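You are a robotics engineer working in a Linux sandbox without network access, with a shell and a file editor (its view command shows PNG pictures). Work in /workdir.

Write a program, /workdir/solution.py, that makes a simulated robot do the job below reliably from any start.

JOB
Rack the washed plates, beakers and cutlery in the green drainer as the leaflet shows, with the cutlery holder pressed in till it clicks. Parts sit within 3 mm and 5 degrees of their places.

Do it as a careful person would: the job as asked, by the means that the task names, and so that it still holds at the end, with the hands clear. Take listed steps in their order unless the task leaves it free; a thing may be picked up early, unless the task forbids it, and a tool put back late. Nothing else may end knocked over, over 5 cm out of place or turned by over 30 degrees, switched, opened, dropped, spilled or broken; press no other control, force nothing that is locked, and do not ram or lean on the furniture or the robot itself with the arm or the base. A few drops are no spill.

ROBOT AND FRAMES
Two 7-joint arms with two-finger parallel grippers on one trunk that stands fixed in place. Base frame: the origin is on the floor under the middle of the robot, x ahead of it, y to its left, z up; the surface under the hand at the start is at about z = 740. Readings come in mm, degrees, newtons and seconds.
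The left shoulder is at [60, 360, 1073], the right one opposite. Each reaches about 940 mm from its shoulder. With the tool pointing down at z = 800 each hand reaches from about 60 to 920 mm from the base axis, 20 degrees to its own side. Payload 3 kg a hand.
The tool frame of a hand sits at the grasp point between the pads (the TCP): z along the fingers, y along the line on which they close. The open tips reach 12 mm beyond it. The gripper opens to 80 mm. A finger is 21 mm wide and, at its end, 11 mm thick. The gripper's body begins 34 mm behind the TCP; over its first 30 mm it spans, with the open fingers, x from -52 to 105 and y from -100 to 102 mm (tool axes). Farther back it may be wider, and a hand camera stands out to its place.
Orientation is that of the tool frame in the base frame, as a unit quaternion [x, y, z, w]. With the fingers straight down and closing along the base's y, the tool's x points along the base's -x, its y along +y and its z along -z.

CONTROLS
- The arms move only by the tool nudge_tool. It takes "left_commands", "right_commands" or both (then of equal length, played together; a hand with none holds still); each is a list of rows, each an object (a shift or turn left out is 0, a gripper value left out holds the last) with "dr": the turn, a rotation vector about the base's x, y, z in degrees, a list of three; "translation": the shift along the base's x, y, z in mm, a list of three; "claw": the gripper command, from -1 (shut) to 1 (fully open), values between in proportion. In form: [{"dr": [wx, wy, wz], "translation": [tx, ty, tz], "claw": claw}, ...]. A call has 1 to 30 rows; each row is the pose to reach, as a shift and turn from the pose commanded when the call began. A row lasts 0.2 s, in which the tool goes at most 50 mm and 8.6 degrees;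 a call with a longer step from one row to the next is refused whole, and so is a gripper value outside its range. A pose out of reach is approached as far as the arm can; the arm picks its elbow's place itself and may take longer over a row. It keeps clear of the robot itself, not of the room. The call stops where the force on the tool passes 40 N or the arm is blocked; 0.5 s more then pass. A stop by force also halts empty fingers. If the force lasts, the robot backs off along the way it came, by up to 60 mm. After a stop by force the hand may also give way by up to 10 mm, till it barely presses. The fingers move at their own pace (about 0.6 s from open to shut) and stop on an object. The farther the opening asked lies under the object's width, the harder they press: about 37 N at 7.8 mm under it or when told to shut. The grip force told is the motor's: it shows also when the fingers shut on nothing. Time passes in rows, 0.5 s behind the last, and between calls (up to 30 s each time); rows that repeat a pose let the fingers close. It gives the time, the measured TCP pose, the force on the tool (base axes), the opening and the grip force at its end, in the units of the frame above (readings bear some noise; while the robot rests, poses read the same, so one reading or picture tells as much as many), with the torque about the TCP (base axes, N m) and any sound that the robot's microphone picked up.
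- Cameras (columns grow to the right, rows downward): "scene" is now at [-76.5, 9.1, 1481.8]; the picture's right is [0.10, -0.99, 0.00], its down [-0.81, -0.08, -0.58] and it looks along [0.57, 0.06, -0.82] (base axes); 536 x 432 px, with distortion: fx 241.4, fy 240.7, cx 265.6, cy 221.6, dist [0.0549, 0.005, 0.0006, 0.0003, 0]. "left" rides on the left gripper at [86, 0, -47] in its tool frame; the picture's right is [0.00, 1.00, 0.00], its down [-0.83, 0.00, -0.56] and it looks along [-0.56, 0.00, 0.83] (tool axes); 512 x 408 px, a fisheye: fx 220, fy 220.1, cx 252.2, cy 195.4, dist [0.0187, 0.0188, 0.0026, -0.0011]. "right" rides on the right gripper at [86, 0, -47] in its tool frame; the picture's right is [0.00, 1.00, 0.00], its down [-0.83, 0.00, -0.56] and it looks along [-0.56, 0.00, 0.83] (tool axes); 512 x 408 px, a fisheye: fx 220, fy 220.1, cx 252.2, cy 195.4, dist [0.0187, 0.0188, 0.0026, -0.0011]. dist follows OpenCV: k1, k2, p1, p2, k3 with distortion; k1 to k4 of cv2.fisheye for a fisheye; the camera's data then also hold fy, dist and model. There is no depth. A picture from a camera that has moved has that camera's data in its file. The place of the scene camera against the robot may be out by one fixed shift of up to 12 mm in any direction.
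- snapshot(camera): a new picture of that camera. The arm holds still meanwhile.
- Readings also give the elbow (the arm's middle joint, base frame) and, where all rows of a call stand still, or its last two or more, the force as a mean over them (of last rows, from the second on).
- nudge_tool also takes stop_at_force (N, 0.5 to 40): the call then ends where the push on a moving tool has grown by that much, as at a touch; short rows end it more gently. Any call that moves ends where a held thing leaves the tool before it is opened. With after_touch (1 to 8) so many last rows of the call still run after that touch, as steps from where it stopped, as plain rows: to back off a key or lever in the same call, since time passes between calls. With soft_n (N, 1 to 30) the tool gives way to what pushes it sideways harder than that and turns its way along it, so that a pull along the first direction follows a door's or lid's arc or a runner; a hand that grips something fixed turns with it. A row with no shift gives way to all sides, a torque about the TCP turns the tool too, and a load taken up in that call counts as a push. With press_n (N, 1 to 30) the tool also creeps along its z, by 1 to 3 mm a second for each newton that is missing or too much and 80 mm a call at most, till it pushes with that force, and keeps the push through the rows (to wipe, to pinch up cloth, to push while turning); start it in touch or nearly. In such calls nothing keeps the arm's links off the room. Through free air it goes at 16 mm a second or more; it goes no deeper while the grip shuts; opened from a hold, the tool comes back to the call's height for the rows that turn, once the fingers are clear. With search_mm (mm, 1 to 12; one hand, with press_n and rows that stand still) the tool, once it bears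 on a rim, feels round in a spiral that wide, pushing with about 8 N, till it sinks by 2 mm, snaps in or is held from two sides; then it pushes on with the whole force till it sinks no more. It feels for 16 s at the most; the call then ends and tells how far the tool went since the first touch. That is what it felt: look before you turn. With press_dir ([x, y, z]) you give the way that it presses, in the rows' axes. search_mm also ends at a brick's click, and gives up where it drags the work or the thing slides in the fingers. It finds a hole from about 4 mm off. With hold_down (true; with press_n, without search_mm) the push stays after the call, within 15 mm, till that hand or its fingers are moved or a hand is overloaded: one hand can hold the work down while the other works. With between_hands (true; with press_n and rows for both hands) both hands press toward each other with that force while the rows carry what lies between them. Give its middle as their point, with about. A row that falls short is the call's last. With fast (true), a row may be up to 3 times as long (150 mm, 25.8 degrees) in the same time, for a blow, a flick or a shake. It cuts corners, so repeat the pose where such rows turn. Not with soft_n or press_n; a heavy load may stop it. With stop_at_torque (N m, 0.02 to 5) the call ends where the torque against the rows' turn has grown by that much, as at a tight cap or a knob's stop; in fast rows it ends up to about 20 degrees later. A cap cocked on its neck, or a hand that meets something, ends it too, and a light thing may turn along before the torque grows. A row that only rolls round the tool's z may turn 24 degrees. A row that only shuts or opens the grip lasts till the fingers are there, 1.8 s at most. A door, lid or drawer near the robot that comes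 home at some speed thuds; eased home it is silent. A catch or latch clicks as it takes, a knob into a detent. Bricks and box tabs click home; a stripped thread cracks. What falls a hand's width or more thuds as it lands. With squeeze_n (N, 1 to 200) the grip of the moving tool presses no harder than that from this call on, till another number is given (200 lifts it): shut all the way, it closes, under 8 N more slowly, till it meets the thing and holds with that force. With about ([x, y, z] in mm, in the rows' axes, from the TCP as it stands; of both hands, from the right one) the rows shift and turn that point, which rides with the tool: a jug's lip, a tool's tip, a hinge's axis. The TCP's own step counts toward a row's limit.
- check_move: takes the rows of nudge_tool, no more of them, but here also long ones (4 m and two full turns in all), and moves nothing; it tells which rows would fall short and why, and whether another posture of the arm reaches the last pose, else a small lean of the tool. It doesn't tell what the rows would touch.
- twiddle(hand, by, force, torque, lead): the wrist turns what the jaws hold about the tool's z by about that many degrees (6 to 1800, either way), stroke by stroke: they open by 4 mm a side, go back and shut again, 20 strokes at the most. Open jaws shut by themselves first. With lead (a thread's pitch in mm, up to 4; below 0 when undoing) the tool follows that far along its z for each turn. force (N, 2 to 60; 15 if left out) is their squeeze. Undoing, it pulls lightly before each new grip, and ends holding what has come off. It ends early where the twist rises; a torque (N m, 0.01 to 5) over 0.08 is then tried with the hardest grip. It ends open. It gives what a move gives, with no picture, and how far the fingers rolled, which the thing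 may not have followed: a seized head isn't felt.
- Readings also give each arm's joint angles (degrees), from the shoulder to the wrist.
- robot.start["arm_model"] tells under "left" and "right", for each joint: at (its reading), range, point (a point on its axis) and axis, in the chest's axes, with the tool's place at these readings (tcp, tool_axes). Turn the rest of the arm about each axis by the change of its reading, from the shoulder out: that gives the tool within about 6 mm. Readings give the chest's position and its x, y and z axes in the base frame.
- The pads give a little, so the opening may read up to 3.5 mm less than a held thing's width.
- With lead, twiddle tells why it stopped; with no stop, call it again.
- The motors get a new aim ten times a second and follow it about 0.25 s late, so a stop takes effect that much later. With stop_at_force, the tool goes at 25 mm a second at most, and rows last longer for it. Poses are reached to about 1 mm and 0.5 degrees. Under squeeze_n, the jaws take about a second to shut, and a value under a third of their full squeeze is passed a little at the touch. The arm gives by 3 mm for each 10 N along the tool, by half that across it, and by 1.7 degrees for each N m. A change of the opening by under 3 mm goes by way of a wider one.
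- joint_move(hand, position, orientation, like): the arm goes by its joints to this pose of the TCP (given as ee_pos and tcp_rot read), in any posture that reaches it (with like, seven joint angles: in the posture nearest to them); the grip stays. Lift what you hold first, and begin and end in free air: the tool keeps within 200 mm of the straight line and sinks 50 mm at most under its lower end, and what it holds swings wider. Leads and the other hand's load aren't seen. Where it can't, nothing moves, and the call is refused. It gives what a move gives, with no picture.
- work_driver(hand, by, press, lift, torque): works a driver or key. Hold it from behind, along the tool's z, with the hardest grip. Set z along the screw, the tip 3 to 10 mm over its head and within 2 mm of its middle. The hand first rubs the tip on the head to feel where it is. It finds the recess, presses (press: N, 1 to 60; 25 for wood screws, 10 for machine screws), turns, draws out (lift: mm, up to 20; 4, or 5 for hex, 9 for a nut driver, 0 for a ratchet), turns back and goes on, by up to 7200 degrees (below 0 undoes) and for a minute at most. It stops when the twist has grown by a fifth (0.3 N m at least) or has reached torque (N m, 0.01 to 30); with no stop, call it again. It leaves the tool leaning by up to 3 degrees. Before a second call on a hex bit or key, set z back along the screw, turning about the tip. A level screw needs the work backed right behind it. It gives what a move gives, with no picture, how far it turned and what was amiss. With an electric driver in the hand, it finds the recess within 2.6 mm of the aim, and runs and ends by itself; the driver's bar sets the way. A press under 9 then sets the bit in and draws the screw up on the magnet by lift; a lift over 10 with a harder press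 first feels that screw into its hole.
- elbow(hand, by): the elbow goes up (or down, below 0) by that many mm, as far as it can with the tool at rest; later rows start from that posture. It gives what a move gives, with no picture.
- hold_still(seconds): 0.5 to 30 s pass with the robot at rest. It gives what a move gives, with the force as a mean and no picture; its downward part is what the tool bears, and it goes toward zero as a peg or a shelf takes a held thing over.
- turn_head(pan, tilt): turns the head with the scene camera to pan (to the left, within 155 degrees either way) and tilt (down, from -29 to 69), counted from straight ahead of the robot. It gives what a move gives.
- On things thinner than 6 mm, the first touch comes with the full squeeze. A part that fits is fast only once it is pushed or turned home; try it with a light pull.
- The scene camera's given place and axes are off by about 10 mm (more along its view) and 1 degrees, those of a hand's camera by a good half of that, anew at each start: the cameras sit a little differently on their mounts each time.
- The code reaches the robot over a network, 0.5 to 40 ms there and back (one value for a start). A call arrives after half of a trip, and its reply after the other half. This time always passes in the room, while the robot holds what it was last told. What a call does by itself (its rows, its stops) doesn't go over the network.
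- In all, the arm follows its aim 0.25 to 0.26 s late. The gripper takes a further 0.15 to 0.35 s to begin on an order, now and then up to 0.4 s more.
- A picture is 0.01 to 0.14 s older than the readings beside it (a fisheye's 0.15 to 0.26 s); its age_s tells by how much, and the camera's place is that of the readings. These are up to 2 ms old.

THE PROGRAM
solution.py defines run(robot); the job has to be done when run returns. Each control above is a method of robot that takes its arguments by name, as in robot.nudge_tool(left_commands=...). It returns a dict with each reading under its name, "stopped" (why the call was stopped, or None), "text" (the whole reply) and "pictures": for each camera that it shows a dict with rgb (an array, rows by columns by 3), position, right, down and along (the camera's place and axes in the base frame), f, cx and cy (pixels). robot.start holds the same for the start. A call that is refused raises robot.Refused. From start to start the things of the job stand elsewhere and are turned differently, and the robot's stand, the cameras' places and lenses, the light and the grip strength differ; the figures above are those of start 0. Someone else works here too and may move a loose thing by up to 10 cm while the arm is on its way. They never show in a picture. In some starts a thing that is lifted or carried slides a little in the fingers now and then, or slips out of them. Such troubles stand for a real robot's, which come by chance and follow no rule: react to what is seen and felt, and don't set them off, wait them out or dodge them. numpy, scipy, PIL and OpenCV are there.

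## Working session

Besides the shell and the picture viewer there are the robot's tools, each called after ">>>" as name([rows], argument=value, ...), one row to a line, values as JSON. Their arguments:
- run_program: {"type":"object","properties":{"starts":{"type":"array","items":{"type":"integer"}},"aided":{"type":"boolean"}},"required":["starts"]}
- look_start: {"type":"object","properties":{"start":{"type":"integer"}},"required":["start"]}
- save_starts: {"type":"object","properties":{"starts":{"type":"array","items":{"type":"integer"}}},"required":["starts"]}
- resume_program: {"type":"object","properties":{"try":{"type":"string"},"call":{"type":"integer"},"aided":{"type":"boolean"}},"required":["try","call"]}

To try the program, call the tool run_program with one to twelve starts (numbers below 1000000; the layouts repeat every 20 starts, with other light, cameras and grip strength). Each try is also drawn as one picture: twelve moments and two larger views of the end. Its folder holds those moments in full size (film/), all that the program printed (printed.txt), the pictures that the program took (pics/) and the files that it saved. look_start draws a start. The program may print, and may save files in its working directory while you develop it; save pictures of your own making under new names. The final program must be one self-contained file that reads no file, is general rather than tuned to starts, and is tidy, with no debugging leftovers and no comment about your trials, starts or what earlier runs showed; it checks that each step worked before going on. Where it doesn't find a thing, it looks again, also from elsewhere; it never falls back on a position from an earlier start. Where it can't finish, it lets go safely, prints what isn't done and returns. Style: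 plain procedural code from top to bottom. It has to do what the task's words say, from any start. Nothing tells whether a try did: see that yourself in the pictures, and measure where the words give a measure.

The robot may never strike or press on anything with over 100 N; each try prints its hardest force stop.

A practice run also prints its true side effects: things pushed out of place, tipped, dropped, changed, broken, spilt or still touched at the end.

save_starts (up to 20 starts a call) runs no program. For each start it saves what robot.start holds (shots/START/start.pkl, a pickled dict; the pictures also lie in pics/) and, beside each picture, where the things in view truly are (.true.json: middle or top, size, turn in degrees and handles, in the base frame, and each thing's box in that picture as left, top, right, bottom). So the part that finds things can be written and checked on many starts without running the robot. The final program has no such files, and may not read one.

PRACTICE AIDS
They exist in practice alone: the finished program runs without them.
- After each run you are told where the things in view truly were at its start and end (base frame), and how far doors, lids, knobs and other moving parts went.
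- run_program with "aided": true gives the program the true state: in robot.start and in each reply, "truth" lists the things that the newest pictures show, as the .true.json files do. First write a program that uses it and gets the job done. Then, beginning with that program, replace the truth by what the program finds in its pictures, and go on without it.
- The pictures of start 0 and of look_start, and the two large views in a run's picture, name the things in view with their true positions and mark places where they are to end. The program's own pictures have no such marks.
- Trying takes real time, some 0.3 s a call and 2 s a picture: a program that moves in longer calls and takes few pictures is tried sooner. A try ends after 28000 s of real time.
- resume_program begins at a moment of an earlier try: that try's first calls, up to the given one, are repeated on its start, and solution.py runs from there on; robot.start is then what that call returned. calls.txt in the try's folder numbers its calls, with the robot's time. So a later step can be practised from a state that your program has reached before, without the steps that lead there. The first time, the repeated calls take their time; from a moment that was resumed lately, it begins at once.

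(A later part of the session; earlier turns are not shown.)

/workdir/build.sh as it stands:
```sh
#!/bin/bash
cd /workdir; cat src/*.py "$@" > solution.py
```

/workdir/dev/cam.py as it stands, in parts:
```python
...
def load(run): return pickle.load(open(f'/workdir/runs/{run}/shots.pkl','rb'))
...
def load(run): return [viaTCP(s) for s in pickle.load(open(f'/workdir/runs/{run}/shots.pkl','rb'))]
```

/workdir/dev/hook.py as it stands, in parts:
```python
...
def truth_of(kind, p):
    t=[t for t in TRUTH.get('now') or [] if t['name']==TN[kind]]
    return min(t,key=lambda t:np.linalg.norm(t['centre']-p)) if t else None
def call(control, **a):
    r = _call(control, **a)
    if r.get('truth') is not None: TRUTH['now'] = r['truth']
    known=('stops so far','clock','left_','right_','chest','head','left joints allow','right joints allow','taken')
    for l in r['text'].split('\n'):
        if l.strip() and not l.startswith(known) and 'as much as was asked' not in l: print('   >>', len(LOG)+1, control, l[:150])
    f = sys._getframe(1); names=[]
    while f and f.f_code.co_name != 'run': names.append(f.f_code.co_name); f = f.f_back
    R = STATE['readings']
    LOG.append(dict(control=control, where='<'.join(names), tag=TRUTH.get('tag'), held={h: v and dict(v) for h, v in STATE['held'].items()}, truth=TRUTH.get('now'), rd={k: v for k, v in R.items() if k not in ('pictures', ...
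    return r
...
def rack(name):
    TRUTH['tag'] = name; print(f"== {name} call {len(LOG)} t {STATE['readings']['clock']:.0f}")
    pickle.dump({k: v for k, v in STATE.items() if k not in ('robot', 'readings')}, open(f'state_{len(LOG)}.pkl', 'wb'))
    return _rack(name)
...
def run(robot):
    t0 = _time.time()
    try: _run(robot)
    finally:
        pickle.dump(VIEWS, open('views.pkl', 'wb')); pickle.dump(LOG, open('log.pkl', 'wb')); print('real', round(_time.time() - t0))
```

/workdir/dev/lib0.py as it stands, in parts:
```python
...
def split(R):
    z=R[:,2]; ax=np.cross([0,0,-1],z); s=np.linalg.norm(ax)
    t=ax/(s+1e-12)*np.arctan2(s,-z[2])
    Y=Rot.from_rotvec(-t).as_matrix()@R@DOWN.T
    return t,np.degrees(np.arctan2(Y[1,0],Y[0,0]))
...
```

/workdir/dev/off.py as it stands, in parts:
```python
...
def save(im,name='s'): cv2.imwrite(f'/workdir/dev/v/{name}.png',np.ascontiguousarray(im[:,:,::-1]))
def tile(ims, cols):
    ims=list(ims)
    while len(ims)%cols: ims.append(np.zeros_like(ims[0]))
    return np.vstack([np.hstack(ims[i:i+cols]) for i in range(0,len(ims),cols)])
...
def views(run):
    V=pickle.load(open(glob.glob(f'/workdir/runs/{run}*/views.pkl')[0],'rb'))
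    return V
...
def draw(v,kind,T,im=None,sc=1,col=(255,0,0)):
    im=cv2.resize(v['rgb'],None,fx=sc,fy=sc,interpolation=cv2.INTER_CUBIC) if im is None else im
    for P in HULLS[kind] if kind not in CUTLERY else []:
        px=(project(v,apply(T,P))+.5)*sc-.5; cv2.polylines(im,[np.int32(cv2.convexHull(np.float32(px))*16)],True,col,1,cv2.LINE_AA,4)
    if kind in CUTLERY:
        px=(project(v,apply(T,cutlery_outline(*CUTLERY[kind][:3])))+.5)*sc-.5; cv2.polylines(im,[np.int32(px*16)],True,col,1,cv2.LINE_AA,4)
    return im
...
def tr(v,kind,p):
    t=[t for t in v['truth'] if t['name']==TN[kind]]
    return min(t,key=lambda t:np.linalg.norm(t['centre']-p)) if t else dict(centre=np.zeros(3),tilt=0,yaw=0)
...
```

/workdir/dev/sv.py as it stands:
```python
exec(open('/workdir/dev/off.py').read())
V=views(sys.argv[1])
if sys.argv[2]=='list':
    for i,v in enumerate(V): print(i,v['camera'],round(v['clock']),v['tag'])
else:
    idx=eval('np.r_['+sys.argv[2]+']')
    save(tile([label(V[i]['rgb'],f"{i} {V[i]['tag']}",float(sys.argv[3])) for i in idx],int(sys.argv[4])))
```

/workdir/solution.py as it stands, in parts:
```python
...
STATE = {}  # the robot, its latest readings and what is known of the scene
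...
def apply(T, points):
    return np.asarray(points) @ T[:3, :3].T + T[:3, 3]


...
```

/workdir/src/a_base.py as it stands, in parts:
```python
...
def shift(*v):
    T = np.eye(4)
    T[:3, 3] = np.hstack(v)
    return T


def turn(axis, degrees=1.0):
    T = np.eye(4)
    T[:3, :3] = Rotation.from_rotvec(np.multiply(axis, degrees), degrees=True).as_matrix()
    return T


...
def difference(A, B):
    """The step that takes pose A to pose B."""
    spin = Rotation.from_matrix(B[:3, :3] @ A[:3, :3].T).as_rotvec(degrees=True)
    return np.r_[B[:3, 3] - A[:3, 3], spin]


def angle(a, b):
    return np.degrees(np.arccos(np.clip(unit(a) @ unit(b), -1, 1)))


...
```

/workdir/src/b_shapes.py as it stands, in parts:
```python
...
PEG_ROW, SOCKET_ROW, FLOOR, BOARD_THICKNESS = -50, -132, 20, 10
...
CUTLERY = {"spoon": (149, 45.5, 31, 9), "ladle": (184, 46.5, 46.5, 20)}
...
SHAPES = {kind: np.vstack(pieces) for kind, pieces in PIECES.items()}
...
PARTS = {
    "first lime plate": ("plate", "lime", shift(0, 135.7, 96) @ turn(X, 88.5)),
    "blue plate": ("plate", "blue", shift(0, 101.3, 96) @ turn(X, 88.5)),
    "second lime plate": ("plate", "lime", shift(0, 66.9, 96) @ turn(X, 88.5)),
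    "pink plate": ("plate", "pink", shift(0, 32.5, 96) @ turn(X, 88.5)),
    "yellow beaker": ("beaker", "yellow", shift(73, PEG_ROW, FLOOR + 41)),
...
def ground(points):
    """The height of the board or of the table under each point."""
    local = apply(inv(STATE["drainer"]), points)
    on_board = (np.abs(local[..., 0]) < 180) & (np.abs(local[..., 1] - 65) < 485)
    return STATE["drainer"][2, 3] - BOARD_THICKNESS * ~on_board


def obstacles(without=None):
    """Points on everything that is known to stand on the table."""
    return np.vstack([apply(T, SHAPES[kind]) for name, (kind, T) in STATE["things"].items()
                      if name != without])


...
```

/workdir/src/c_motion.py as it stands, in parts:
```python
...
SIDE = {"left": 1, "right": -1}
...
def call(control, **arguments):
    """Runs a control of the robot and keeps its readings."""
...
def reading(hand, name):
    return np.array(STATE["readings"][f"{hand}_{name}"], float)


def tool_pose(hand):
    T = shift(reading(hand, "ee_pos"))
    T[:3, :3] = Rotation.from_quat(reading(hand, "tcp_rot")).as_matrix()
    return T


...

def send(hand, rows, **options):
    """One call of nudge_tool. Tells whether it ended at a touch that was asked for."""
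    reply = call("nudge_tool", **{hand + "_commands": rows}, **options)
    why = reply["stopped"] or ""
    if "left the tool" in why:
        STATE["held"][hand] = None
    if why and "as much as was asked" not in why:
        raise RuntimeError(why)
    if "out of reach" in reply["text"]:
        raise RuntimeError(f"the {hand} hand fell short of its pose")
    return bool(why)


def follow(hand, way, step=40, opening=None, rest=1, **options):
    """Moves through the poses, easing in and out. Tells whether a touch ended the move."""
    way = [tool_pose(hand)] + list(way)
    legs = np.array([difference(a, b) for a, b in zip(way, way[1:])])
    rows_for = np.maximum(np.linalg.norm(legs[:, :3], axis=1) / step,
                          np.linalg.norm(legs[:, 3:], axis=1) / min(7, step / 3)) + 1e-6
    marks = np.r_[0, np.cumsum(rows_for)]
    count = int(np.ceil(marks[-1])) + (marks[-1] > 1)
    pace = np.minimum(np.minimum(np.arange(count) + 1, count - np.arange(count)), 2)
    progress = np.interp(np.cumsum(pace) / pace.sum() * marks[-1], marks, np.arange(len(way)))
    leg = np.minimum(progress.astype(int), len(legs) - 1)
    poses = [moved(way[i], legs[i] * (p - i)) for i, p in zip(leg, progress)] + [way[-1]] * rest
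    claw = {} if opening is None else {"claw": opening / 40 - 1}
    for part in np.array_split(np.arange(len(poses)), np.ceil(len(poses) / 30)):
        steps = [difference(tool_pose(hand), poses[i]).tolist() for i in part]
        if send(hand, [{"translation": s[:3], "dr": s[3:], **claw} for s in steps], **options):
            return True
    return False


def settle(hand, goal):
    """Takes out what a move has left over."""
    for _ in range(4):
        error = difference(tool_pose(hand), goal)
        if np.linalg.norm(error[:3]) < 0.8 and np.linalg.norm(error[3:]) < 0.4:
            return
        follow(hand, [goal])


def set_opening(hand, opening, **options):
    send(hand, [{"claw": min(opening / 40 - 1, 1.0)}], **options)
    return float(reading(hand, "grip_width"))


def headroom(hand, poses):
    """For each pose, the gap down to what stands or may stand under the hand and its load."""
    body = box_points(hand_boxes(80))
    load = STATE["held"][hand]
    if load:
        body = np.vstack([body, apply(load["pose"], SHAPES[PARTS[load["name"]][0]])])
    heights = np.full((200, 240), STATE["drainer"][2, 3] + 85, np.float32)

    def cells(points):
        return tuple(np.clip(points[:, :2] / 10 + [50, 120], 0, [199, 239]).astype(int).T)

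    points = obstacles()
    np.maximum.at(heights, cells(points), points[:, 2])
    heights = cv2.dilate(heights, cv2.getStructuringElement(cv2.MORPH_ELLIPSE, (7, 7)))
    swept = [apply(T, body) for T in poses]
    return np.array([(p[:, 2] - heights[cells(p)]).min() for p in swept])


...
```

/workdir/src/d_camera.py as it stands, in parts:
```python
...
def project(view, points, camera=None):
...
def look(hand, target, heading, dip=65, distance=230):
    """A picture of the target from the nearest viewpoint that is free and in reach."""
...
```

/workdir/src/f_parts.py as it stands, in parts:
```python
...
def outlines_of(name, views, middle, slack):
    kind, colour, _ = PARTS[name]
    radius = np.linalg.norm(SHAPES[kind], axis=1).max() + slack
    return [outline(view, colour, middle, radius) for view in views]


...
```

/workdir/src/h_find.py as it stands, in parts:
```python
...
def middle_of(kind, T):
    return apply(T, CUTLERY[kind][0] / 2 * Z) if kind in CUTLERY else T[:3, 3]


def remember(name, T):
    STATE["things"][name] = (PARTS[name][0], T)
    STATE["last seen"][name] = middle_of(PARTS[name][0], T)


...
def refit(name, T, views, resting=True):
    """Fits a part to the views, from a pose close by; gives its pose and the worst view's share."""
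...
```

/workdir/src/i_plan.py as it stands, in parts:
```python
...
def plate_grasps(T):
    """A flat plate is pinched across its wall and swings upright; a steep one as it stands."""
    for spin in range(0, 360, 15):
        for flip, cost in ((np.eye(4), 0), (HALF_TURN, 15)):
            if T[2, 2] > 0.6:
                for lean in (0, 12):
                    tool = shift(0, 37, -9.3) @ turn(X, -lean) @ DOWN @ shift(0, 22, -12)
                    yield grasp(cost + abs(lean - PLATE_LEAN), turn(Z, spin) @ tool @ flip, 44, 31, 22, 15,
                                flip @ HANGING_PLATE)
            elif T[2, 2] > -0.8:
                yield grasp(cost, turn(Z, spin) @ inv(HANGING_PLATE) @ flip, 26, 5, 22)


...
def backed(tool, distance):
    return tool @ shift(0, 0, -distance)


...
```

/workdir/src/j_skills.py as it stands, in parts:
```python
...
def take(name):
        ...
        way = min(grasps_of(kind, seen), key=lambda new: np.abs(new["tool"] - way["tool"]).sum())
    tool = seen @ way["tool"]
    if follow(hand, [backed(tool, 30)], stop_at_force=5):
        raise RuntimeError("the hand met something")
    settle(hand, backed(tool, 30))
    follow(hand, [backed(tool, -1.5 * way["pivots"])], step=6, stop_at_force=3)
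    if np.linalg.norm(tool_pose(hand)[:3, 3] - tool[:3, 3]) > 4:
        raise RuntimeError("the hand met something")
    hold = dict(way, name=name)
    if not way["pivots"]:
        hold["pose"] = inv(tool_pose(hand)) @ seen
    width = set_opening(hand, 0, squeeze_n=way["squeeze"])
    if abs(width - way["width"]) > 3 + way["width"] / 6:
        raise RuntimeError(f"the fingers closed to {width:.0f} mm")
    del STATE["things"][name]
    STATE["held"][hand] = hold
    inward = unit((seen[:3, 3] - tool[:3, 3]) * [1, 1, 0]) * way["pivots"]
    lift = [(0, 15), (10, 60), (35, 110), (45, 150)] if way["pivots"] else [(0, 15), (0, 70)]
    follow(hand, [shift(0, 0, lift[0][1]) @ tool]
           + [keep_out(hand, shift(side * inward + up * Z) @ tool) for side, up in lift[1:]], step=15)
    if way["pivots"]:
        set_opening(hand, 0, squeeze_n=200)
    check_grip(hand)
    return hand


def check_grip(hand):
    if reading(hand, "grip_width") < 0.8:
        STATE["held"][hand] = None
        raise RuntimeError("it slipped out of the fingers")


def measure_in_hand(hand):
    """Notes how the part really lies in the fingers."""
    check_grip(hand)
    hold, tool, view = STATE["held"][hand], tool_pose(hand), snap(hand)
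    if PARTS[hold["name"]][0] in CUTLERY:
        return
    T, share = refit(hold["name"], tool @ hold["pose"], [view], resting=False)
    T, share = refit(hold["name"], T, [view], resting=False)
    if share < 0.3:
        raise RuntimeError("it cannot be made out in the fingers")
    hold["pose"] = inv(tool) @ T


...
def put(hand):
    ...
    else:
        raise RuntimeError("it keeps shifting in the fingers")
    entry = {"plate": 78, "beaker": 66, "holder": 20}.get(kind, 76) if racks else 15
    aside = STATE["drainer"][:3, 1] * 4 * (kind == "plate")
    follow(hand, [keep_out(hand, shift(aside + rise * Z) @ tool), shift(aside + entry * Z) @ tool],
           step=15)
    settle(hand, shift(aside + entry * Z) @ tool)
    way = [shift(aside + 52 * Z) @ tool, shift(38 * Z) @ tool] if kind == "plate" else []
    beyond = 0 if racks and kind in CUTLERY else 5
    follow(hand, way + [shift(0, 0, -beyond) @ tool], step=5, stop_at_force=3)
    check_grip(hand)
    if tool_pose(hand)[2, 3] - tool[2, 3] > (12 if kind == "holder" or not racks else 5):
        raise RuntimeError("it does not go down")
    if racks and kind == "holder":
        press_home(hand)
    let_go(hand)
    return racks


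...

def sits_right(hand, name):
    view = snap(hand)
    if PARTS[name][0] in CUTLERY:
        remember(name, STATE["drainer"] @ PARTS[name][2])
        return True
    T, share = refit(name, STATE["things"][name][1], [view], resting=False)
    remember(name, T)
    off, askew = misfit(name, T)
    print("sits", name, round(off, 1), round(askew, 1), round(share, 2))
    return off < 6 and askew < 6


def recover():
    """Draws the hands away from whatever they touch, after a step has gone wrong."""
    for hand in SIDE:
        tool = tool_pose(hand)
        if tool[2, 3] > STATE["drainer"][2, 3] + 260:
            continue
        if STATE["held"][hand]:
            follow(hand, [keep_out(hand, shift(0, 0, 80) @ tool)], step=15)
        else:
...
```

```bash
cd /workdir && python - <<'E'
p='src/b_shapes.py'; s=open(p).read()
s=s.replace('''    return np.vstack([apply(T, SHAPES[kind]) for name, (kind, T) in STATE["things"].items()
                      if name != without])''','''    return np.vstack([np.zeros((0, 3))] + [
        apply(T, SHAPES[kind]) for name, (kind, T) in STATE["things"].items() if name != without])''')
open(p,'w').write(s)
E
cat > dev/mkresume.py <<'E'
"""python dev/mkresume.py RUN CALL [last part name] -> builds solution.py resuming from state_CALL.pkl"""
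import sys, glob, base64, zlib, pickle, subprocess
d=glob.glob(f'/workdir/runs/{sys.argv[1]}*')[0]; n=int(sys.argv[2])
st=pickle.load(open(f'{d}/state_{n}.pkl','rb'))
open('/workdir/dev/resume.py','w').write(f'''
import base64, zlib
STOP = {sys.argv[3] if len(sys.argv)>3 else None!r}
def survey():
    st = pickle.loads(zlib.decompress(base64.b64decode({base64.b64encode(zlib.compress(pickle.dumps(st)))!r})))
    rd = st.pop('readings'); rd.update(STATE['readings']); STATE.update(st); STATE['readings'] = rd; LOG.extend([None] * {n})
_rack2 = rack
def rack(name):
    if STOP in STATE['racked']: return False
    return name in STATE['racked'] or _rack2(name)
''')
subprocess.run(['/workdir/build.sh','dev/hook.py','dev/resume.py'])
print('resume', d.split('/')[-1], n, sorted(st['racked']))
E
sed -i "s/pickle.dump({k: v for k, v in STATE.items() if k not in ('robot', 'readings')}, open(f'state_/pickle.dump(dict({k: v for k, v in STATE.items() if k != 'robot'}, readings={k: v for k, v in STATE['readings'].items() if k not in ('pictures', 'truth', 'arm_model')}), open(f'state_/" dev/hook.py
./build.sh dev/hook.py && python -c "import solution"
```

```text
(no output)
```

>>> run_program(starts=[0], aided=true)

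```text
start 0: the program ran to its end; ended at 168 s after 90 calls; force stops 1, the hardest at 40 N; side effects: none; picture: runs/017_start0/film.png
truly, at the start (base frame, mm): small plate middle [315.0, 295.0, 763.0], turned -90.0 degrees; small plate middle [561.0, 502.0, 763.0], turned 109.0 degrees; small plate middle [495.0, 295.0, 763.0], turned -90.0 degrees; small plate middle [322.0, 549.0, 763.0], turned -2.0 degrees; beaker middle [358.0, -415.0, 787.0], turned 136.0 degrees; beaker middle [615.0, -359.0, 781.0], turned 126.0 degrees; beaker middle [581.0, -156.0, 791.0], turned 21.0 degrees; rice spoon middle [390.0, -255.0, 755.0], turned 27.0 degrees; rice spoon middle [333.0, -255.0, 755.0], turned 27.0 degrees; small ladle middle [270.0, -273.0, 761.0], turned 101.0 degrees; cutlery holder middle [465.0, -240.0, 788.0], turned -179.0 degrees; drainer leaflet middle [761.0, 165.0, 873.0], turned -86.0 degrees; dish drainer middle [405.0, 25.0, 794.0], turned -90.0 degrees; long draining board middle [405.0, 90.0, 754.0], turned -90.0 degrees
truly, at the end (base frame, mm): small plate middle [315.0, 295.0, 763.0], turned -90.0 degrees; small plate middle [561.0, 502.0, 763.0], turned 109.0 degrees; small plate middle [405.0, 161.0, 844.0], turned -1.0 degrees; small plate middle [322.0, 549.0, 763.0], turned -2.0 degrees; beaker middle [358.0, -415.0, 787.0], turned 136.0 degrees; beaker middle [615.0, -359.0, 781.0], turned 126.0 degrees; beaker middle [581.0, -156.0, 791.0], turned 21.0 degrees; rice spoon middle [390.0, -255.0, 755.0], turned 27.0 degrees; rice spoon middle [333.0, -255.0, 755.0], turned 27.0 degrees; small ladle middle [270.0, -273.0, 761.0], turned 100.0 degrees; cutlery holder middle [465.0, -240.0, 788.0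], turned -179.0 degrees
drainer [404.9  24.7 750.5] -0.15 [array([5.2, 4.6, 5.3]), array([-4.1, -0.5,  9.4])] leaflet [666.2 157.8]
== first lime plate call 18 t 40
   grasp left at [494.6 295.  762.4] tilt 1/-53 tool [  0.6   0.4 -77.8] cost 0 comfort 52 0.3s
   >> 25 nudge_tool stopped in row 1 (left hand): the force on the tool passed its limit at 40 N (the readings are from after the stop); the commanded pose is now the mea
first lime plate: stopped in row 1 (left hand): the force on the tool passed its limit at 40 N (the readings are from after the stop); the commanded pose is now the measured one
   grasp left at [493.8 295.2 762.5] tilt 1/-67 tool [  0.7   0.3 -72.4] cost 0 comfort 51 0.3s
   >> 39 nudge_tool stopped in row 5 (left hand): the held thing left the tool; the commanded pose is now the measured one
first lime plate: stopped in row 5 (left hand): the held thing left the tool; the commanded pose is now the measured one
   grasp left at [495.1 296.9 762.7] tilt 1/-50 tool [  0.6   0.5 -75.1] cost 0 comfort 52 0.3s
   >> 50 nudge_tool stopped in row 5 (left hand): the held thing left the tool; the commanded pose is now the measured one
first lime plate: stopped in row 5 (left hand): the held thing left the tool; the commanded pose is now the measured one
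   grasp left at [493.5 297.4 762.5] tilt 1/-56 tool [  0.6   0.4 -75.2] cost 0 comfort 51 0.4s
   >> 63 elbow left hand out of reach, approached as far as the arm can: row 1
   hand: shift [-2.2 -1.1  5.4] turn 0.2 w 3.8 err [ 2.4  1.2 -5.5] tilt 88.6/88
sits first lime plate 7.3 1.9 0.6
   grasp left at [411.4 158.3 824.9] tilt 87/-90 tool [20.5 42.7 -9.4] cost 0 comfort 155 0.1s
first lime plate: it is no longer where it was
   grasp left at [405.  159.2 825. ] tilt 87/-90 tool [21.  42.6 -9.6] cost 0 comfort 157 0.1s
first lime plate: it is no longer where it was
   grasp left at [404.  158.7 825. ] tilt 87/-90 tool [20.9 42.5 -9.8] cost 0 comfort 157 0.1s
first lime plate: it is no longer where it was
real 254
```

```bash
cd /workdir && cat > dev/lg.py <<'E'
import sys,glob,pickle,numpy as np
from scipy.spatial.transform import Rotation as R
np.set_printoptions(precision=1,suppress=True,linewidth=170)
L=pickle.load(open(glob.glob(f'/workdir/runs/{sys.argv[1]}*/log.pkl')[0],'rb')); h=sys.argv[2]
for i in eval('np.r_['+sys.argv[3]+']'):
    l=L[i-1]; r=l['rd']; z=R.from_quat(r[h+'_tcp_rot']).as_matrix()[:,2]
    print(i,'<'.join(l['where'].split('<')[:3])[-30:],f"t{r['clock']:.0f}",np.array(r[h+'_ee_pos']),f"lean{np.degrees(np.arccos(-z[2])):.0f} F",np.array(r[h+'_force']),'w',r[h+'_grip_width'],r[h+'_grip_force'],(r.get('stopped') or '')[8:40])
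E
python dev/lg.py 017 left 20:28,34:41,47:51,58:70; python dev/sv.py 017 list | tail -22 | tr '\n' ';'
```

```text
20 snap<snap<look t49 [506.3 273.4 927.3] lean19 F [ 0.1  0.2 -0.4] w 79.6 0.2 
21 send<follow<travel t54 [553.5 305.  825.2] lean1 F [ 0.5  0.  -0.5] w 44.1 0.0 
22 snap<snap<take t54 [553.5 305.  825.2] lean1 F [ 0.5  0.  -0.5] w 44.1 0.0 
23 send<follow<take t56 [552.2 308.1 794.9] lean0 F [-1.4  0.6  0.6] w 44.1 0.1 
24 send<follow<take t58 [550.7 308.  766.4] lean0 F [ 0.8 -0.6  0.4] w 44.1 0.0 in row 8 (left hand): the force 
25 send<set_opening<take t60 [550.6 307.9 766.3] lean0 F [-0.6 -0.1  0.6] w 32.4 0.6 in row 1 (left hand): the force 
26 send<set_opening<recover t61 [550.6 307.9 766.3] lean0 F [-0.5 -0.8  0.8] w 38.2 0.0 
27 send<follow<recover t63 [550.7 308.3 826.2] lean0 F [ 0.9 -0.3  0.7] w 38.2 0.1 
34 send<follow<settle t74 [549.4 312.6 795.7] lean0 F [-0.1 -0.3 -0.2] w 44.5 0.1 
35 send<follow<settle t75 [548.9 313.5 795.6] lean1 F [ 0.2  0.3 -0.9] w 44.5 0.0 
36 send<follow<settle t76 [550.8 314.  794. ] lean0 F [ 0.2  0.1 -0.1] w 44.5 0.1 
37 send<follow<take t78 [550.1 312.4 766. ] lean0 F [-0.2 -0.3  0.1] w 44.5 0.2 in row 8 (left hand): the force 
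38 send<set_opening<take t80 [550.1 312.3 766.4] lean0 F [0.2 1.  0.7] w 31.8 13.8 
39 send<follow<take t82 [547.7 311.7 799.3] lean0 F [1.2 0.  4. ] w 22.8 14.9 in row 5 (left hand): the held t
40 send<set_opening<recover t83 [547.4 312.1 797.9] lean1 F [-0.7  0.3 -0.4] w 28.8 0.6 
47 send<follow<settle t95 [552.2 312.4 794.6] lean0 F [ 0.5 -0.4  0.1] w 44.4 0.1 
48 send<follow<take t98 [554.  312.6 765.8] lean0 F [ 0.  -0.4 -0.4] w 44.4 0.0 in row 8 (left hand): the force 
49 send<set_opening<take t99 [554.  312.3 766. ] lean0 F [ 0.9 -0.3  1.4] w 31.0 14.0 
50 send<follow<take t100 [549.1 312.8 799.3] lean1 F [-0.4  0.9  0.1] w 14.4 0.1 in row 5 (left hand): the held t
58 send<follow<take t116 [549.6 311.8 766.1] lean0 F [ 0.7 -0.2  0.2] w 43.3 0.0 in row 8 (left hand): the force 
59 send<set_opening<take t118 [549.2 312.  766.8] lean0 F [-0.2 -1.4  1.8] w 31.0 13.9 
60 send<follow<take t121 [507.2 300.  913.5] lean1 F [-1.  -0.3  0. ] w 4.4 14.0 
61 send<set_opening<take t122 [507.3 300.1 914.3] lean1 F [0.4 0.5 0.2] w 3.8 36.8 
62 send<follow<travel t126 [ 404.9  154.8 1073. ] lean19 F [-0.5  0.6  0.1] w 3.8 37.8 
63 raise_elbow<travel<put t128 [ 405.3  155.5 1073. ] lean19 F [ 0.   0.2 -0.7] w 3.8 37.1 
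64 snap<snap<measure_in_hand t128 [ 405.3  155.5 1073. ] lean19 F [ 0.   0.2 -0.7] w 3.8 37.1 
65 send<follow<put t130 [405.1 158.  992.2] lean19 F [ 0.3  0.  -0.3] w 3.8 37.0 
66 send<follow<settle t131 [405.4 157.5 992.4] lean20 F [-0.4 -0.6 -0.9] w 3.8 36.8 
67 send<follow<settle t132 [405.5 157.4 992. ] lean19 F [-0.4 -0.1 -0.4] w 3.8 37.0 
68 send<follow<put t137 [405.7 153.3 908.2] lean19 F [1.  0.9 0.4] w 3.8 37.2 
69 send<set_opening<let_go t138 [405.7 153.3 908.2] lean19 F [ 0.  -1.   0.2] w 21.3 0.1 
2 right 16  look<find_drainer;3 right 19  look<find_drainer;4 right 23  look<find_drainer;5 left 33  look<find_drainer;6 left 36  look<find_drainer;7 left 40  look<find_drainer;8 left 49 first lime plate look<find;9 left 54 first lime plate take<rack;10 left 66 first lime plate look<find;11 left 70 first lime plate take<rack;12 left 88 first lime plate look<find;13 left 92 first lime plate take<rack;14 left 107 first lime plate look<find;15 left 112 first lime plate take<rack;16 left 128 first lime plate measure_in_hand<measure_in_hand;17 left 140 first lime plate sits_right<rack;18 left 142 first lime plate look<find;19 left 145 first lime plate take<rack;20 left 150 first lime plate look<find;21 left 153 first lime plate take<rack;22 left 158 first lime plate look<find;23 left 161 first lime plate take<rack;
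```

```bash
cd /workdir && cat >> dev/off.py <<'E'
def st(v):
    STATE.update(pickle.loads(v['state']))
E
cat > dev/e2.py <<'E'
exec(open('/workdir/dev/off.py').read())
V=views('017'); ims=[]
for i in (16,17):
    v=V[i]; st(v); name='first lime plate'
    T=v['tool']@v['held']['left']['pose'] if i==16 else STATE['things'][name][1]
    for k in range(2): T,s=refit(name,T,[v],resting=False)
    t=tr(v,'plate',T[:3,3]); print(T[:3,3],T[:3,2],s,t['centre'],t['tilt'],t['size'])
    im=draw(v,'plate',T,sc=1.5); T2=T.copy(); T2[:3,3]=t['centre']; draw(v,'plate',T2,im,1.5,(0,0,255))
    e,d,o=outlines_of(name,[v],T[:3,3],20)[0]
    for p in (project(v,e+100*d)+.5)*1.5-.5: cv2.circle(im,tuple(np.int32(p)),1,(255,255,255),-1)
    ims.append(im)
save(tile(ims,2))
E
python dev/e2.py
```

```text
[ 407.37  162.23 1005.52] [-0.   -1.    0.02] 0.6950006184310399 [405.0, 161.0, 1011.0] 88 [150.0, 150.0, 26.0]
[407.74 162.62 839.77] [-0.01 -1.    0.06] 0.5934927971441663 [405.0, 161.0, 844.0] 86 [150.0, 150.0, 26.0]
```

View /workdir/dev/v/s.png

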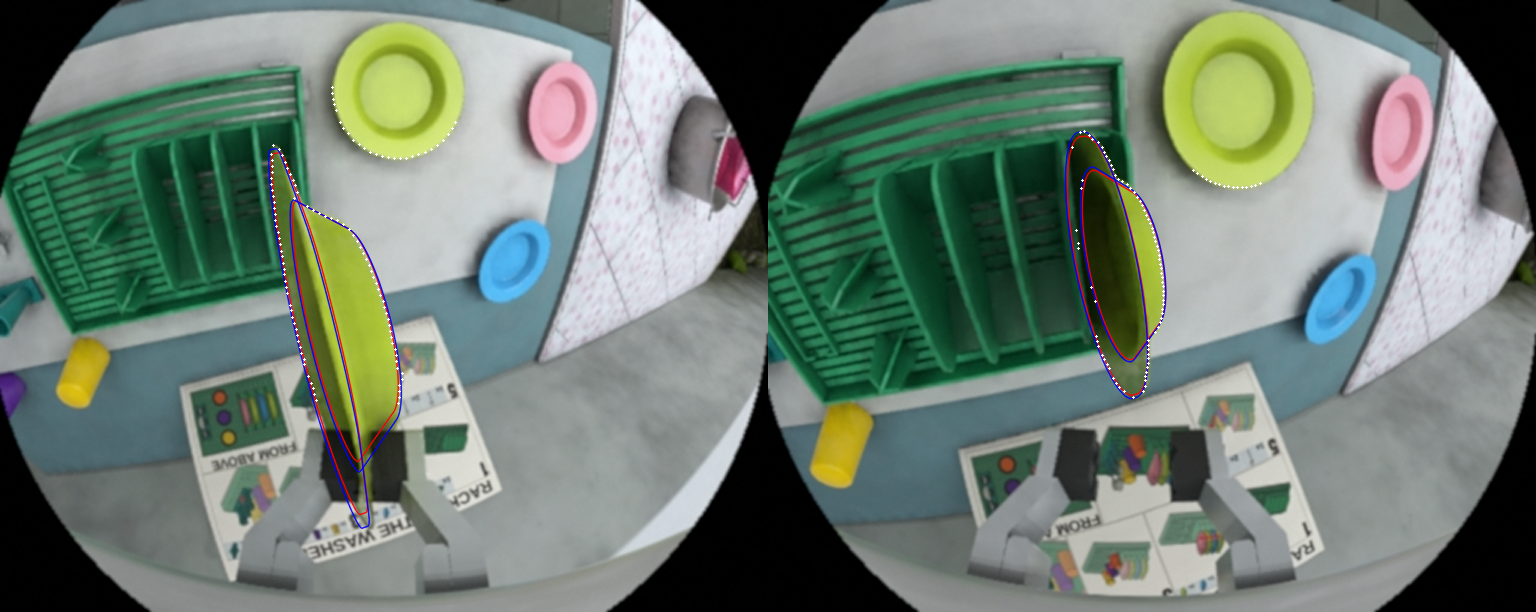

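```bash
cd /workdir && python - <<'E'
def sub(p,a,b):
    s=open(p).read(); assert s.count(a)==1,(p,a,s.count(a)); open(p,'w').write(s.replace(a,b))
sub('src/b_shapes.py','''    """The height of the board or of the table under each point."""''','''    """The height of the drainer's floor, the board or the table under each point."""''')
sub('src/b_shapes.py','''    return STATE["drainer"][2, 3] - BOARD_THICKNESS * ~on_board''','''    in_drainer = np.all(np.abs(local[..., :2]) < [115, 160], axis=-1)
    return STATE["drainer"][2, 3] - BOARD_THICKNESS * ~on_board + FLOOR * in_drainer''')
s=open('src/c_motion.py').read()
a=s.index('def send('); b=s.index('def follow(')
s=s[:a]+'''def send(hand, rows, **options):
    """One call of nudge_tool. Gives the reason why it stopped early, if it did."""
    reply = call("nudge_tool", **{hand + "_commands": rows}, **options)
    if "out of reach" in reply["text"]:
        raise RuntimeError(f"the {hand} hand fell short of its pose")
    return reply["stopped"] or ""


'''+s[b:]
a=s.index('    for part in np.array_split'); b=s.index('def settle(')
s=s[:a]+'''    while poses:
        steps = [difference(tool_pose(hand), T).tolist() for T in poses[:30]]
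        why = send(hand, [{"translation": s[:3], "dr": s[3:], **claw} for s in steps], **options)
        if "as much as was asked" in why:
            return True
        if "left the tool" in why:
            set_opening(hand, 0)
            check_grip(hand)
            nearest = np.argmin([np.abs(difference(tool_pose(hand), T)).sum() for T in poses[:30]])
            poses = poses[nearest + 1:]
        elif why:
            raise RuntimeError(why)
        else:
            poses = poses[30:]
    return False


'''+s[b:]
a=s.index('def set_opening('); b=s.index('def headroom(')
s=s[:a]+'''def set_opening(hand, opening, **options):
    """Moves the fingers alone, and gives the opening that they reach."""
    for _ in range(3):
        if not send(hand, [{"claw": min(opening / 40 - 1, 1.0)}], **options):
            break
    return float(reading(hand, "grip_width"))


def check_grip(hand):
    if reading(hand, "grip_width") < 0.8:
        STATE["held"][hand] = None
        raise RuntimeError("it slipped out of the fingers")


'''+s[b:]
open('src/c_motion.py','w').write(s)
s=open('src/j_skills.py').read()
a=s.index('def check_grip('); b=s.index('def measure_in_hand(')
open('src/j_skills.py','w').write(s[:a]+s[b:])
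sub('src/j_skills.py','''    hold = dict(way, name=name)
    if not way["pivots"]:
''','''    hold = dict(way, name=name)
    if way["pivots"]:
        follow(hand, [backed(tool_pose(hand), 0.7)])
    else:
''')
sub('src/j_skills.py','''for side, up in lift[1:]], step=15)''','''for side, up in lift[1:]],
           step=9 if way["pivots"] else 15)''')
sub('src/j_skills.py','''    beyond = 0 if racks and kind in CUTLERY else 5''','''    beyond = 0 if racks and kind in CUTLERY else 14''')
sub('src/j_skills.py','''[view], resting=False)
    remember(name, T)''','''[view])
    remember(name, T)''')
sub('src/j_skills.py','''> (12 if kind == "holder" or not racks else 5)''','''> 12''')
sub('src/b_shapes.py','''shift(0, 135.7, 96)''','''shift(0, 135.7, 95)''')
for y in ('101.3','66.9','32.5'): sub('src/b_shapes.py',f'shift(0, {y}, 96)',f'shift(0, {y}, 95)')
sub('dev/hook.py',"l[:150]","l.replace('stopped in ','').split('(the readings')[0].split('; the commanded')[0][:110]")
sub('dev/hook.py',"and 'as much as was asked' not in l:","and 'as much as was asked' not in l and control != 'elbow':")
E
./build.sh dev/hook.py && python -c "import solution"
```

```text
(no output)
```

>>> run_program(starts=[0], aided=true)

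```text
start 0: the program ran to its end; ended at 191 s after 100 calls; force stops 0; side effects: none; picture: runs/018_start0/film.png
truly, at the start (base frame, mm): small plate middle [315.0, 295.0, 763.0], turned -90.0 degrees; small plate middle [561.0, 502.0, 763.0], turned 109.0 degrees; small plate middle [495.0, 295.0, 763.0], turned -90.0 degrees; small plate middle [322.0, 549.0, 763.0], turned -2.0 degrees; beaker middle [358.0, -415.0, 787.0], turned 136.0 degrees; beaker middle [615.0, -359.0, 781.0], turned 126.0 degrees; beaker middle [581.0, -156.0, 791.0], turned 21.0 degrees; rice spoon middle [390.0, -255.0, 755.0], turned 27.0 degrees; rice spoon middle [333.0, -255.0, 755.0], turned 27.0 degrees; small ladle middle [270.0, -273.0, 761.0], turned 101.0 degrees; cutlery holder middle [465.0, -240.0, 788.0], turned -179.0 degrees; drainer leaflet middle [761.0, 165.0, 873.0], turned -86.0 degrees; dish drainer middle [405.0, 25.0, 794.0], turned -90.0 degrees; long draining board middle [405.0, 90.0, 754.0], turned -90.0 degrees
truly, at the end (base frame, mm): small plate middle [315.0, 295.0, 763.0], turned -90.0 degrees; small plate middle [405.0, 127.0, 845.0], turned -1.0 degrees; small plate middle [405.0, 161.0, 844.0], turned -1.0 degrees; small plate middle [322.0, 549.0, 763.0], turned -2.0 degrees; beaker middle [358.0, -415.0, 787.0], turned 136.0 degrees; beaker middle [615.0, -359.0, 781.0], turned 126.0 degrees; beaker middle [581.0, -156.0, 791.0], turned 21.0 degrees; rice spoon middle [390.0, -255.0, 755.0], turned 26.0 degrees; rice spoon middle [333.0, -255.0, 755.0], turned 26.0 degrees; small ladle middle [270.0, -273.0, 761.0], turned 100.0 degrees; cutlery holder middle [465.0, -240.0, 788.0], turned -179.0 degrees
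drainer [404.7  24.8 750.6] -0.27 [array([5.3, 4.8, 5. ]), array([-3.8, -0.3,  9.4])] leaflet [666.2 157.3]
== first lime plate call 18 t 40
   grasp left at [494.4 295.5 762.6] tilt 1/83 tool [ -0.9   0.1 -75.1] cost 0 comfort 50 0.5s
   hand: shift [-2.8 -6.9  0.7] turn 5.0 w 5.8 err [ 1.8  0.2 -6.1] tilt 83.6/83
sits first lime plate 2.8 3.5 0.5
== blue plate call 39 t 88
   grasp left at [560.3 501.5 762.1] tilt 1/5 tool [-0.   0.6 15.1] cost 0 comfort 62 0.3s
   >> 54 nudge_tool row 7 (left hand): the held thing left the tool
blue plate: it slipped out of the fingers
   grasp left at [533.9 590.9 759.8] tilt 12/90 tool [-11.7  -0.  110.5] cost 0 comfort 76 0.3s
   hand: shift [-6.8  0.1  7.1] turn 2.0 w 3.8 err [ 4.2  1.2 -6.2] tilt 89.0/89
sits blue plate 6.6 7.1 0.62
blue plate: there is no way to take it
blue plate: there is no way to take it
blue plate: there is no way to take it
blue plate: there is no way to take it
blue plate: there is no way to take it
real 265
```

```bash
cd /workdir && python dev/lg.py 018 left 26:30,47:56; python dev/sv.py 018 list | tail -16 | cut -c1-60| tr '\n' ';'; cat > dev/e2.py <<'E'
exec(open('/workdir/dev/off.py').read())
V=views(sys.argv[1]); ims=[]; sc=float(sys.argv[3]) if len(sys.argv)>3 else 1
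for i in eval(sys.argv[2]):
    v=V[i]; st(v); name=[n for n in PARTS if v['tag'].startswith(n)][0]; kind=PARTS[name][0]; h=v['held'].get(v['camera'])
    T=v['tool']@h['pose'] if h else STATE['things'][name][1] if name in STATE['things'] else STATE['drainer']@PARTS[name][2]
    for k in range(2): T,s=refit(name,T,[v],resting=not h)
    t=tr(v,kind,middle_of(kind,T)); print(i,middle_of(kind,T),T[:3,2],round(s,2),t['centre'],t['tilt'],t['yaw'])
    im=draw(v,kind,T,sc=sc)
    if kind not in CUTLERY:
        e,d,o=outlines_of(name,[v],T[:3,3],20)[0]
        for p in (project(v,e+100*d)+.5)*sc-.5: cv2.circle(im,tuple(np.int32(p)),1,(255,255,255),-1)
    ims.append(im)
save(tile(ims,min(len(ims),3)))
E
python dev/e2.py 018 10,11,17,18,19,20
```

```text
26 send<follow<take t64 [551.2 309.9 765.8] lean0 F [0.3 0.4 0.7] w 44.1 0.4 in row 8 (left hand): the force 
27 send<follow<take t64 [551.2 310.  767.2] lean0 F [-0.3  0.7 -0.5] w 44.1 0.0 
28 send<set_opening<take t66 [551.3 309.9 767.2] lean0 F [0.5 0.8 2.2] w 31.4 14.2 
29 send<follow<take t70 [508.1 299.3 915.4] lean0 F [ 0.3 -0.2 -0.1] w 6.3 12.5 
47 send<follow<settle t100 [544.7 558.5 794.7] lean0 F [-0.3  0.6 -0.4] w 43.4 0.0 
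48 send<follow<settle t100 [544.7 558.4 794.7] lean0 F [-0.4  0.1 -0.4] w 43.4 0.1 
49 send<follow<take t103 [545.3 558.5 765.9] lean0 F [-0.5 -0.4 -0.4] w 43.4 0.1 in row 8 (left hand): the force 
50 send<follow<take t104 [545.5 558.7 767.2] lean0 F [-0.1  0.7  0.7] w 43.4 0.1 
51 send<set_opening<take t105 [545.6 558.7 767.2] lean1 F [-0.4  0.   1.2] w 31.9 13.9 
52 send<follow<take t110 [556.1 514.  913.9] lean0 F [ 0.3 -0.3 -0.9] w 7.7 13.0 
53 send<set_opening<take t111 [556.1 514.4 913.8] lean0 F [0.4 0.6 0.7] w 7.0 37.1 
54 send<follow<travel t113 [549.2 388.3 993.7] lean6 F [-0.1 -1.5  0.9] w 0.3 29.2 in row 7 (left hand): the held t
55 send<set_opening<follow t114 [549.7 390.6 993.2] lean6 F [ 0.1 -1.2 -0.2] w 0.3 28.7 
8 left 52 first lime plate look<find;9 left 57 first lime plate take<rack;10 left 76 first lime plate measure_in_hand<measure_in_hand;11 left 88 first lime plate sits_right<rack;12 left 92 blue plate look<find;13 left 95 blue plate take<rack;14 left 119 blue plate look<find;15 left 121 blue plate look<find;16 left 126 blue plate take<rack;17 left 144 blue plate measure_in_hand<measure_in_hand;18 left 156 blue plate sits_right<rack;19 left 159 blue plate look<find;20 left 165 blue plate look<find;21 left 171 blue plate look<find;22 left 177 blue plate look<find;23 left 182 blue plate look<find;10 [ 407.83  154.17 1007.88] [-0.01 -0.99  0.11] 0.73 [406.0, 154.0, 1014.0] 83 -1.0
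11 [405.66 163.29 845.83] [-0.02 -1.   -0.03] 0.49 [405.0, 161.0, 844.0] 86 -1.0
17 [ 411.19  127.22 1003.85] [-0.04 -1.    0.02] 0.89 [407.0, 126.0, 1010.0] 89 -2.0
18 [410.23 131.7  846.42] [-0.05 -0.99 -0.11] 0.62 [405.0, 127.0, 845.0] 86 -1.0
19 [402.9  125.68 844.03] [-0.02 -0.99  0.1 ] 0.84 [405.0, 127.0, 845.0] 86 -1.0
20 [404.01 127.11 844.49] [-0.01 -1.    0.08] 0.91 [405.0, 127.0, 845.0] 86 -1.0
```

View /workdir/dev/v/s.png

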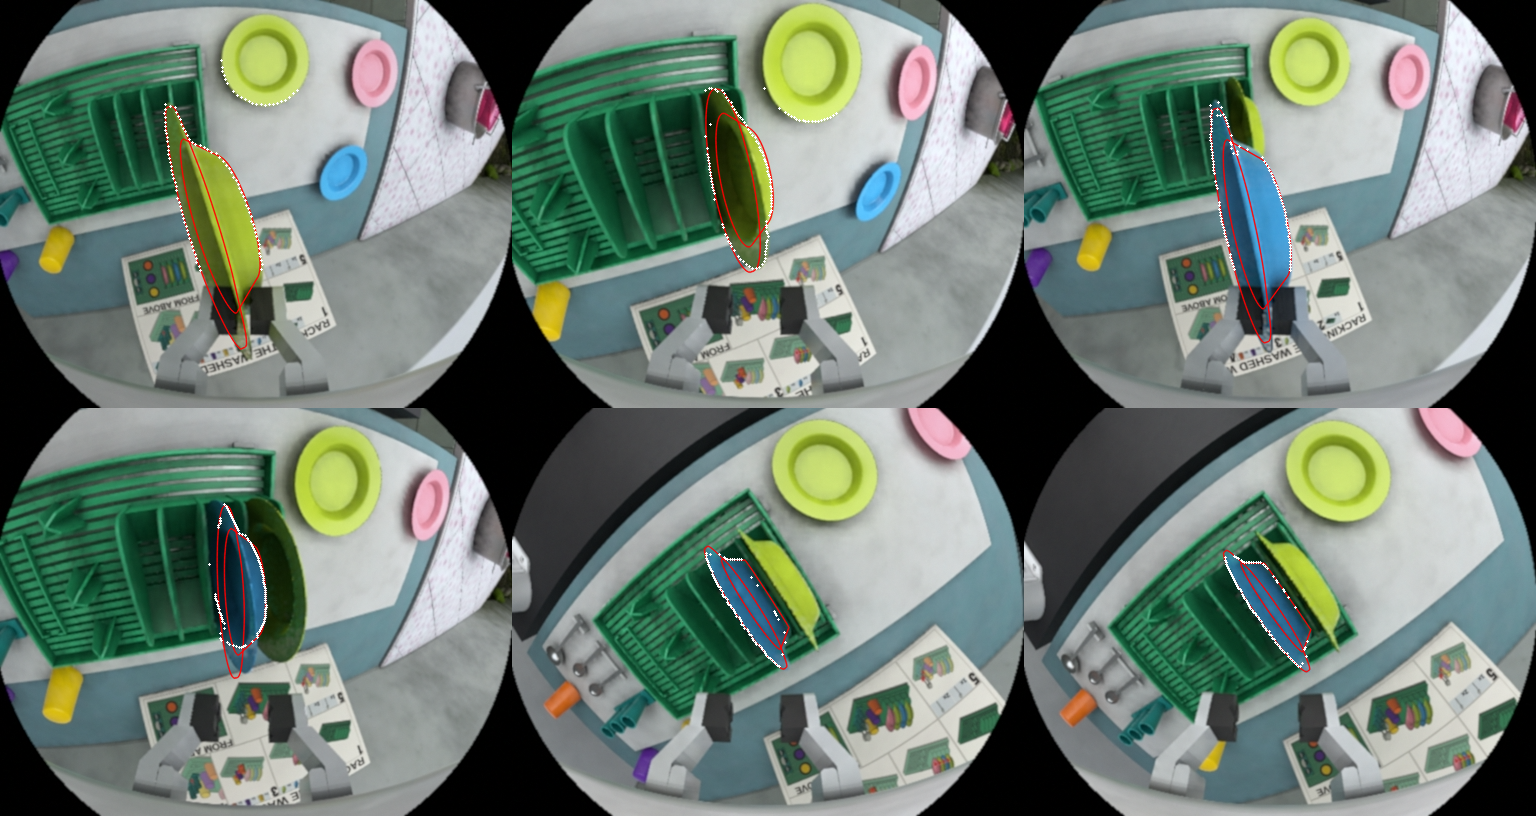

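```bash
cd /workdir && cat > dev/ed.py <<'E'
def sub(p,a,b):
    p='/workdir/'+p; s=open(p).read(); assert s.count(a)==1,(p,a,s.count(a)); open(p,'w').write(s.replace(a,b))
def fn(p,name,new):
    """replace top-level function"""
    import re
    p='/workdir/'+p; s=open(p).read(); a=s.index(f'\ndef {name}(')+1
    m=re.search(r'\n\n\n(?=\S)|\n*\Z',s[a:]); b=a+m.start()
    if not new.strip(): s=s[:a]+s[a+m.end():]
    else: s=s[:a]+new.strip('\n')+s[b:]
    open(p,'w').write(s)
E
python - <<'E'
exec(open('/workdir/dev/ed.py').read())
fn('src/j_skills.py','sits_right','''
def sits_right(hand, name):
    """Looks whether the part is in its place, from a second side too where there is doubt."""
    kind, _, place = PARTS[name]
    place, views = STATE["drainer"] @ place, []
    if kind in CUTLERY:
        look(hand, middle_of(kind, place), 0, 45)
        look(hand, middle_of(kind, place), 90, 45)
        remember(name, place)
        return True
    for heading in (0, 150 * SIDE[hand], -40 * SIDE[hand]):
        views.append(look(hand, place[:3, 3], heading, 72))
        T, share = refit(name, place, views[-2:])
        off, askew = misfit(name, T)
        if share > 0.5:
            remember(name, T)
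            if off < 3.5 and askew < 5:
                return True
    return False
''')
sub('src/i_plan.py','@ flip, 26, 5, 22)','@ flip, 17, 5, 17)')
sub('src/i_plan.py','44, 31, 22, 15,','44, 31, 20, 15,')
for y,n in (('135.7','136.2'),('101.3','101.8'),('66.9','67.4'),('32.5','33.0')): sub('src/b_shapes.py',f'shift(0, {y}, 95) @ turn(X, 88.5)',f'shift(0, {n}, 95) @ turn(X, 87)')
E
cat >> dev/hook.py <<'E'
_misfit = misfit
def misfit(name, T):
    r = _misfit(name, T); kind = PARTS[name][0]; t = truth_of(kind, middle_of(kind, T))
    print(f"   sits {r[0]:.1f} {r[1]:.1f}", t and f"err {middle_of(kind, T) - t['centre']} tilt {angle(T[:3, 2], Z):.1f}/{t['tilt']}" or ''); return r
E
./build.sh dev/hook.py && python -c "import solution"
```

```text
(no output)
```

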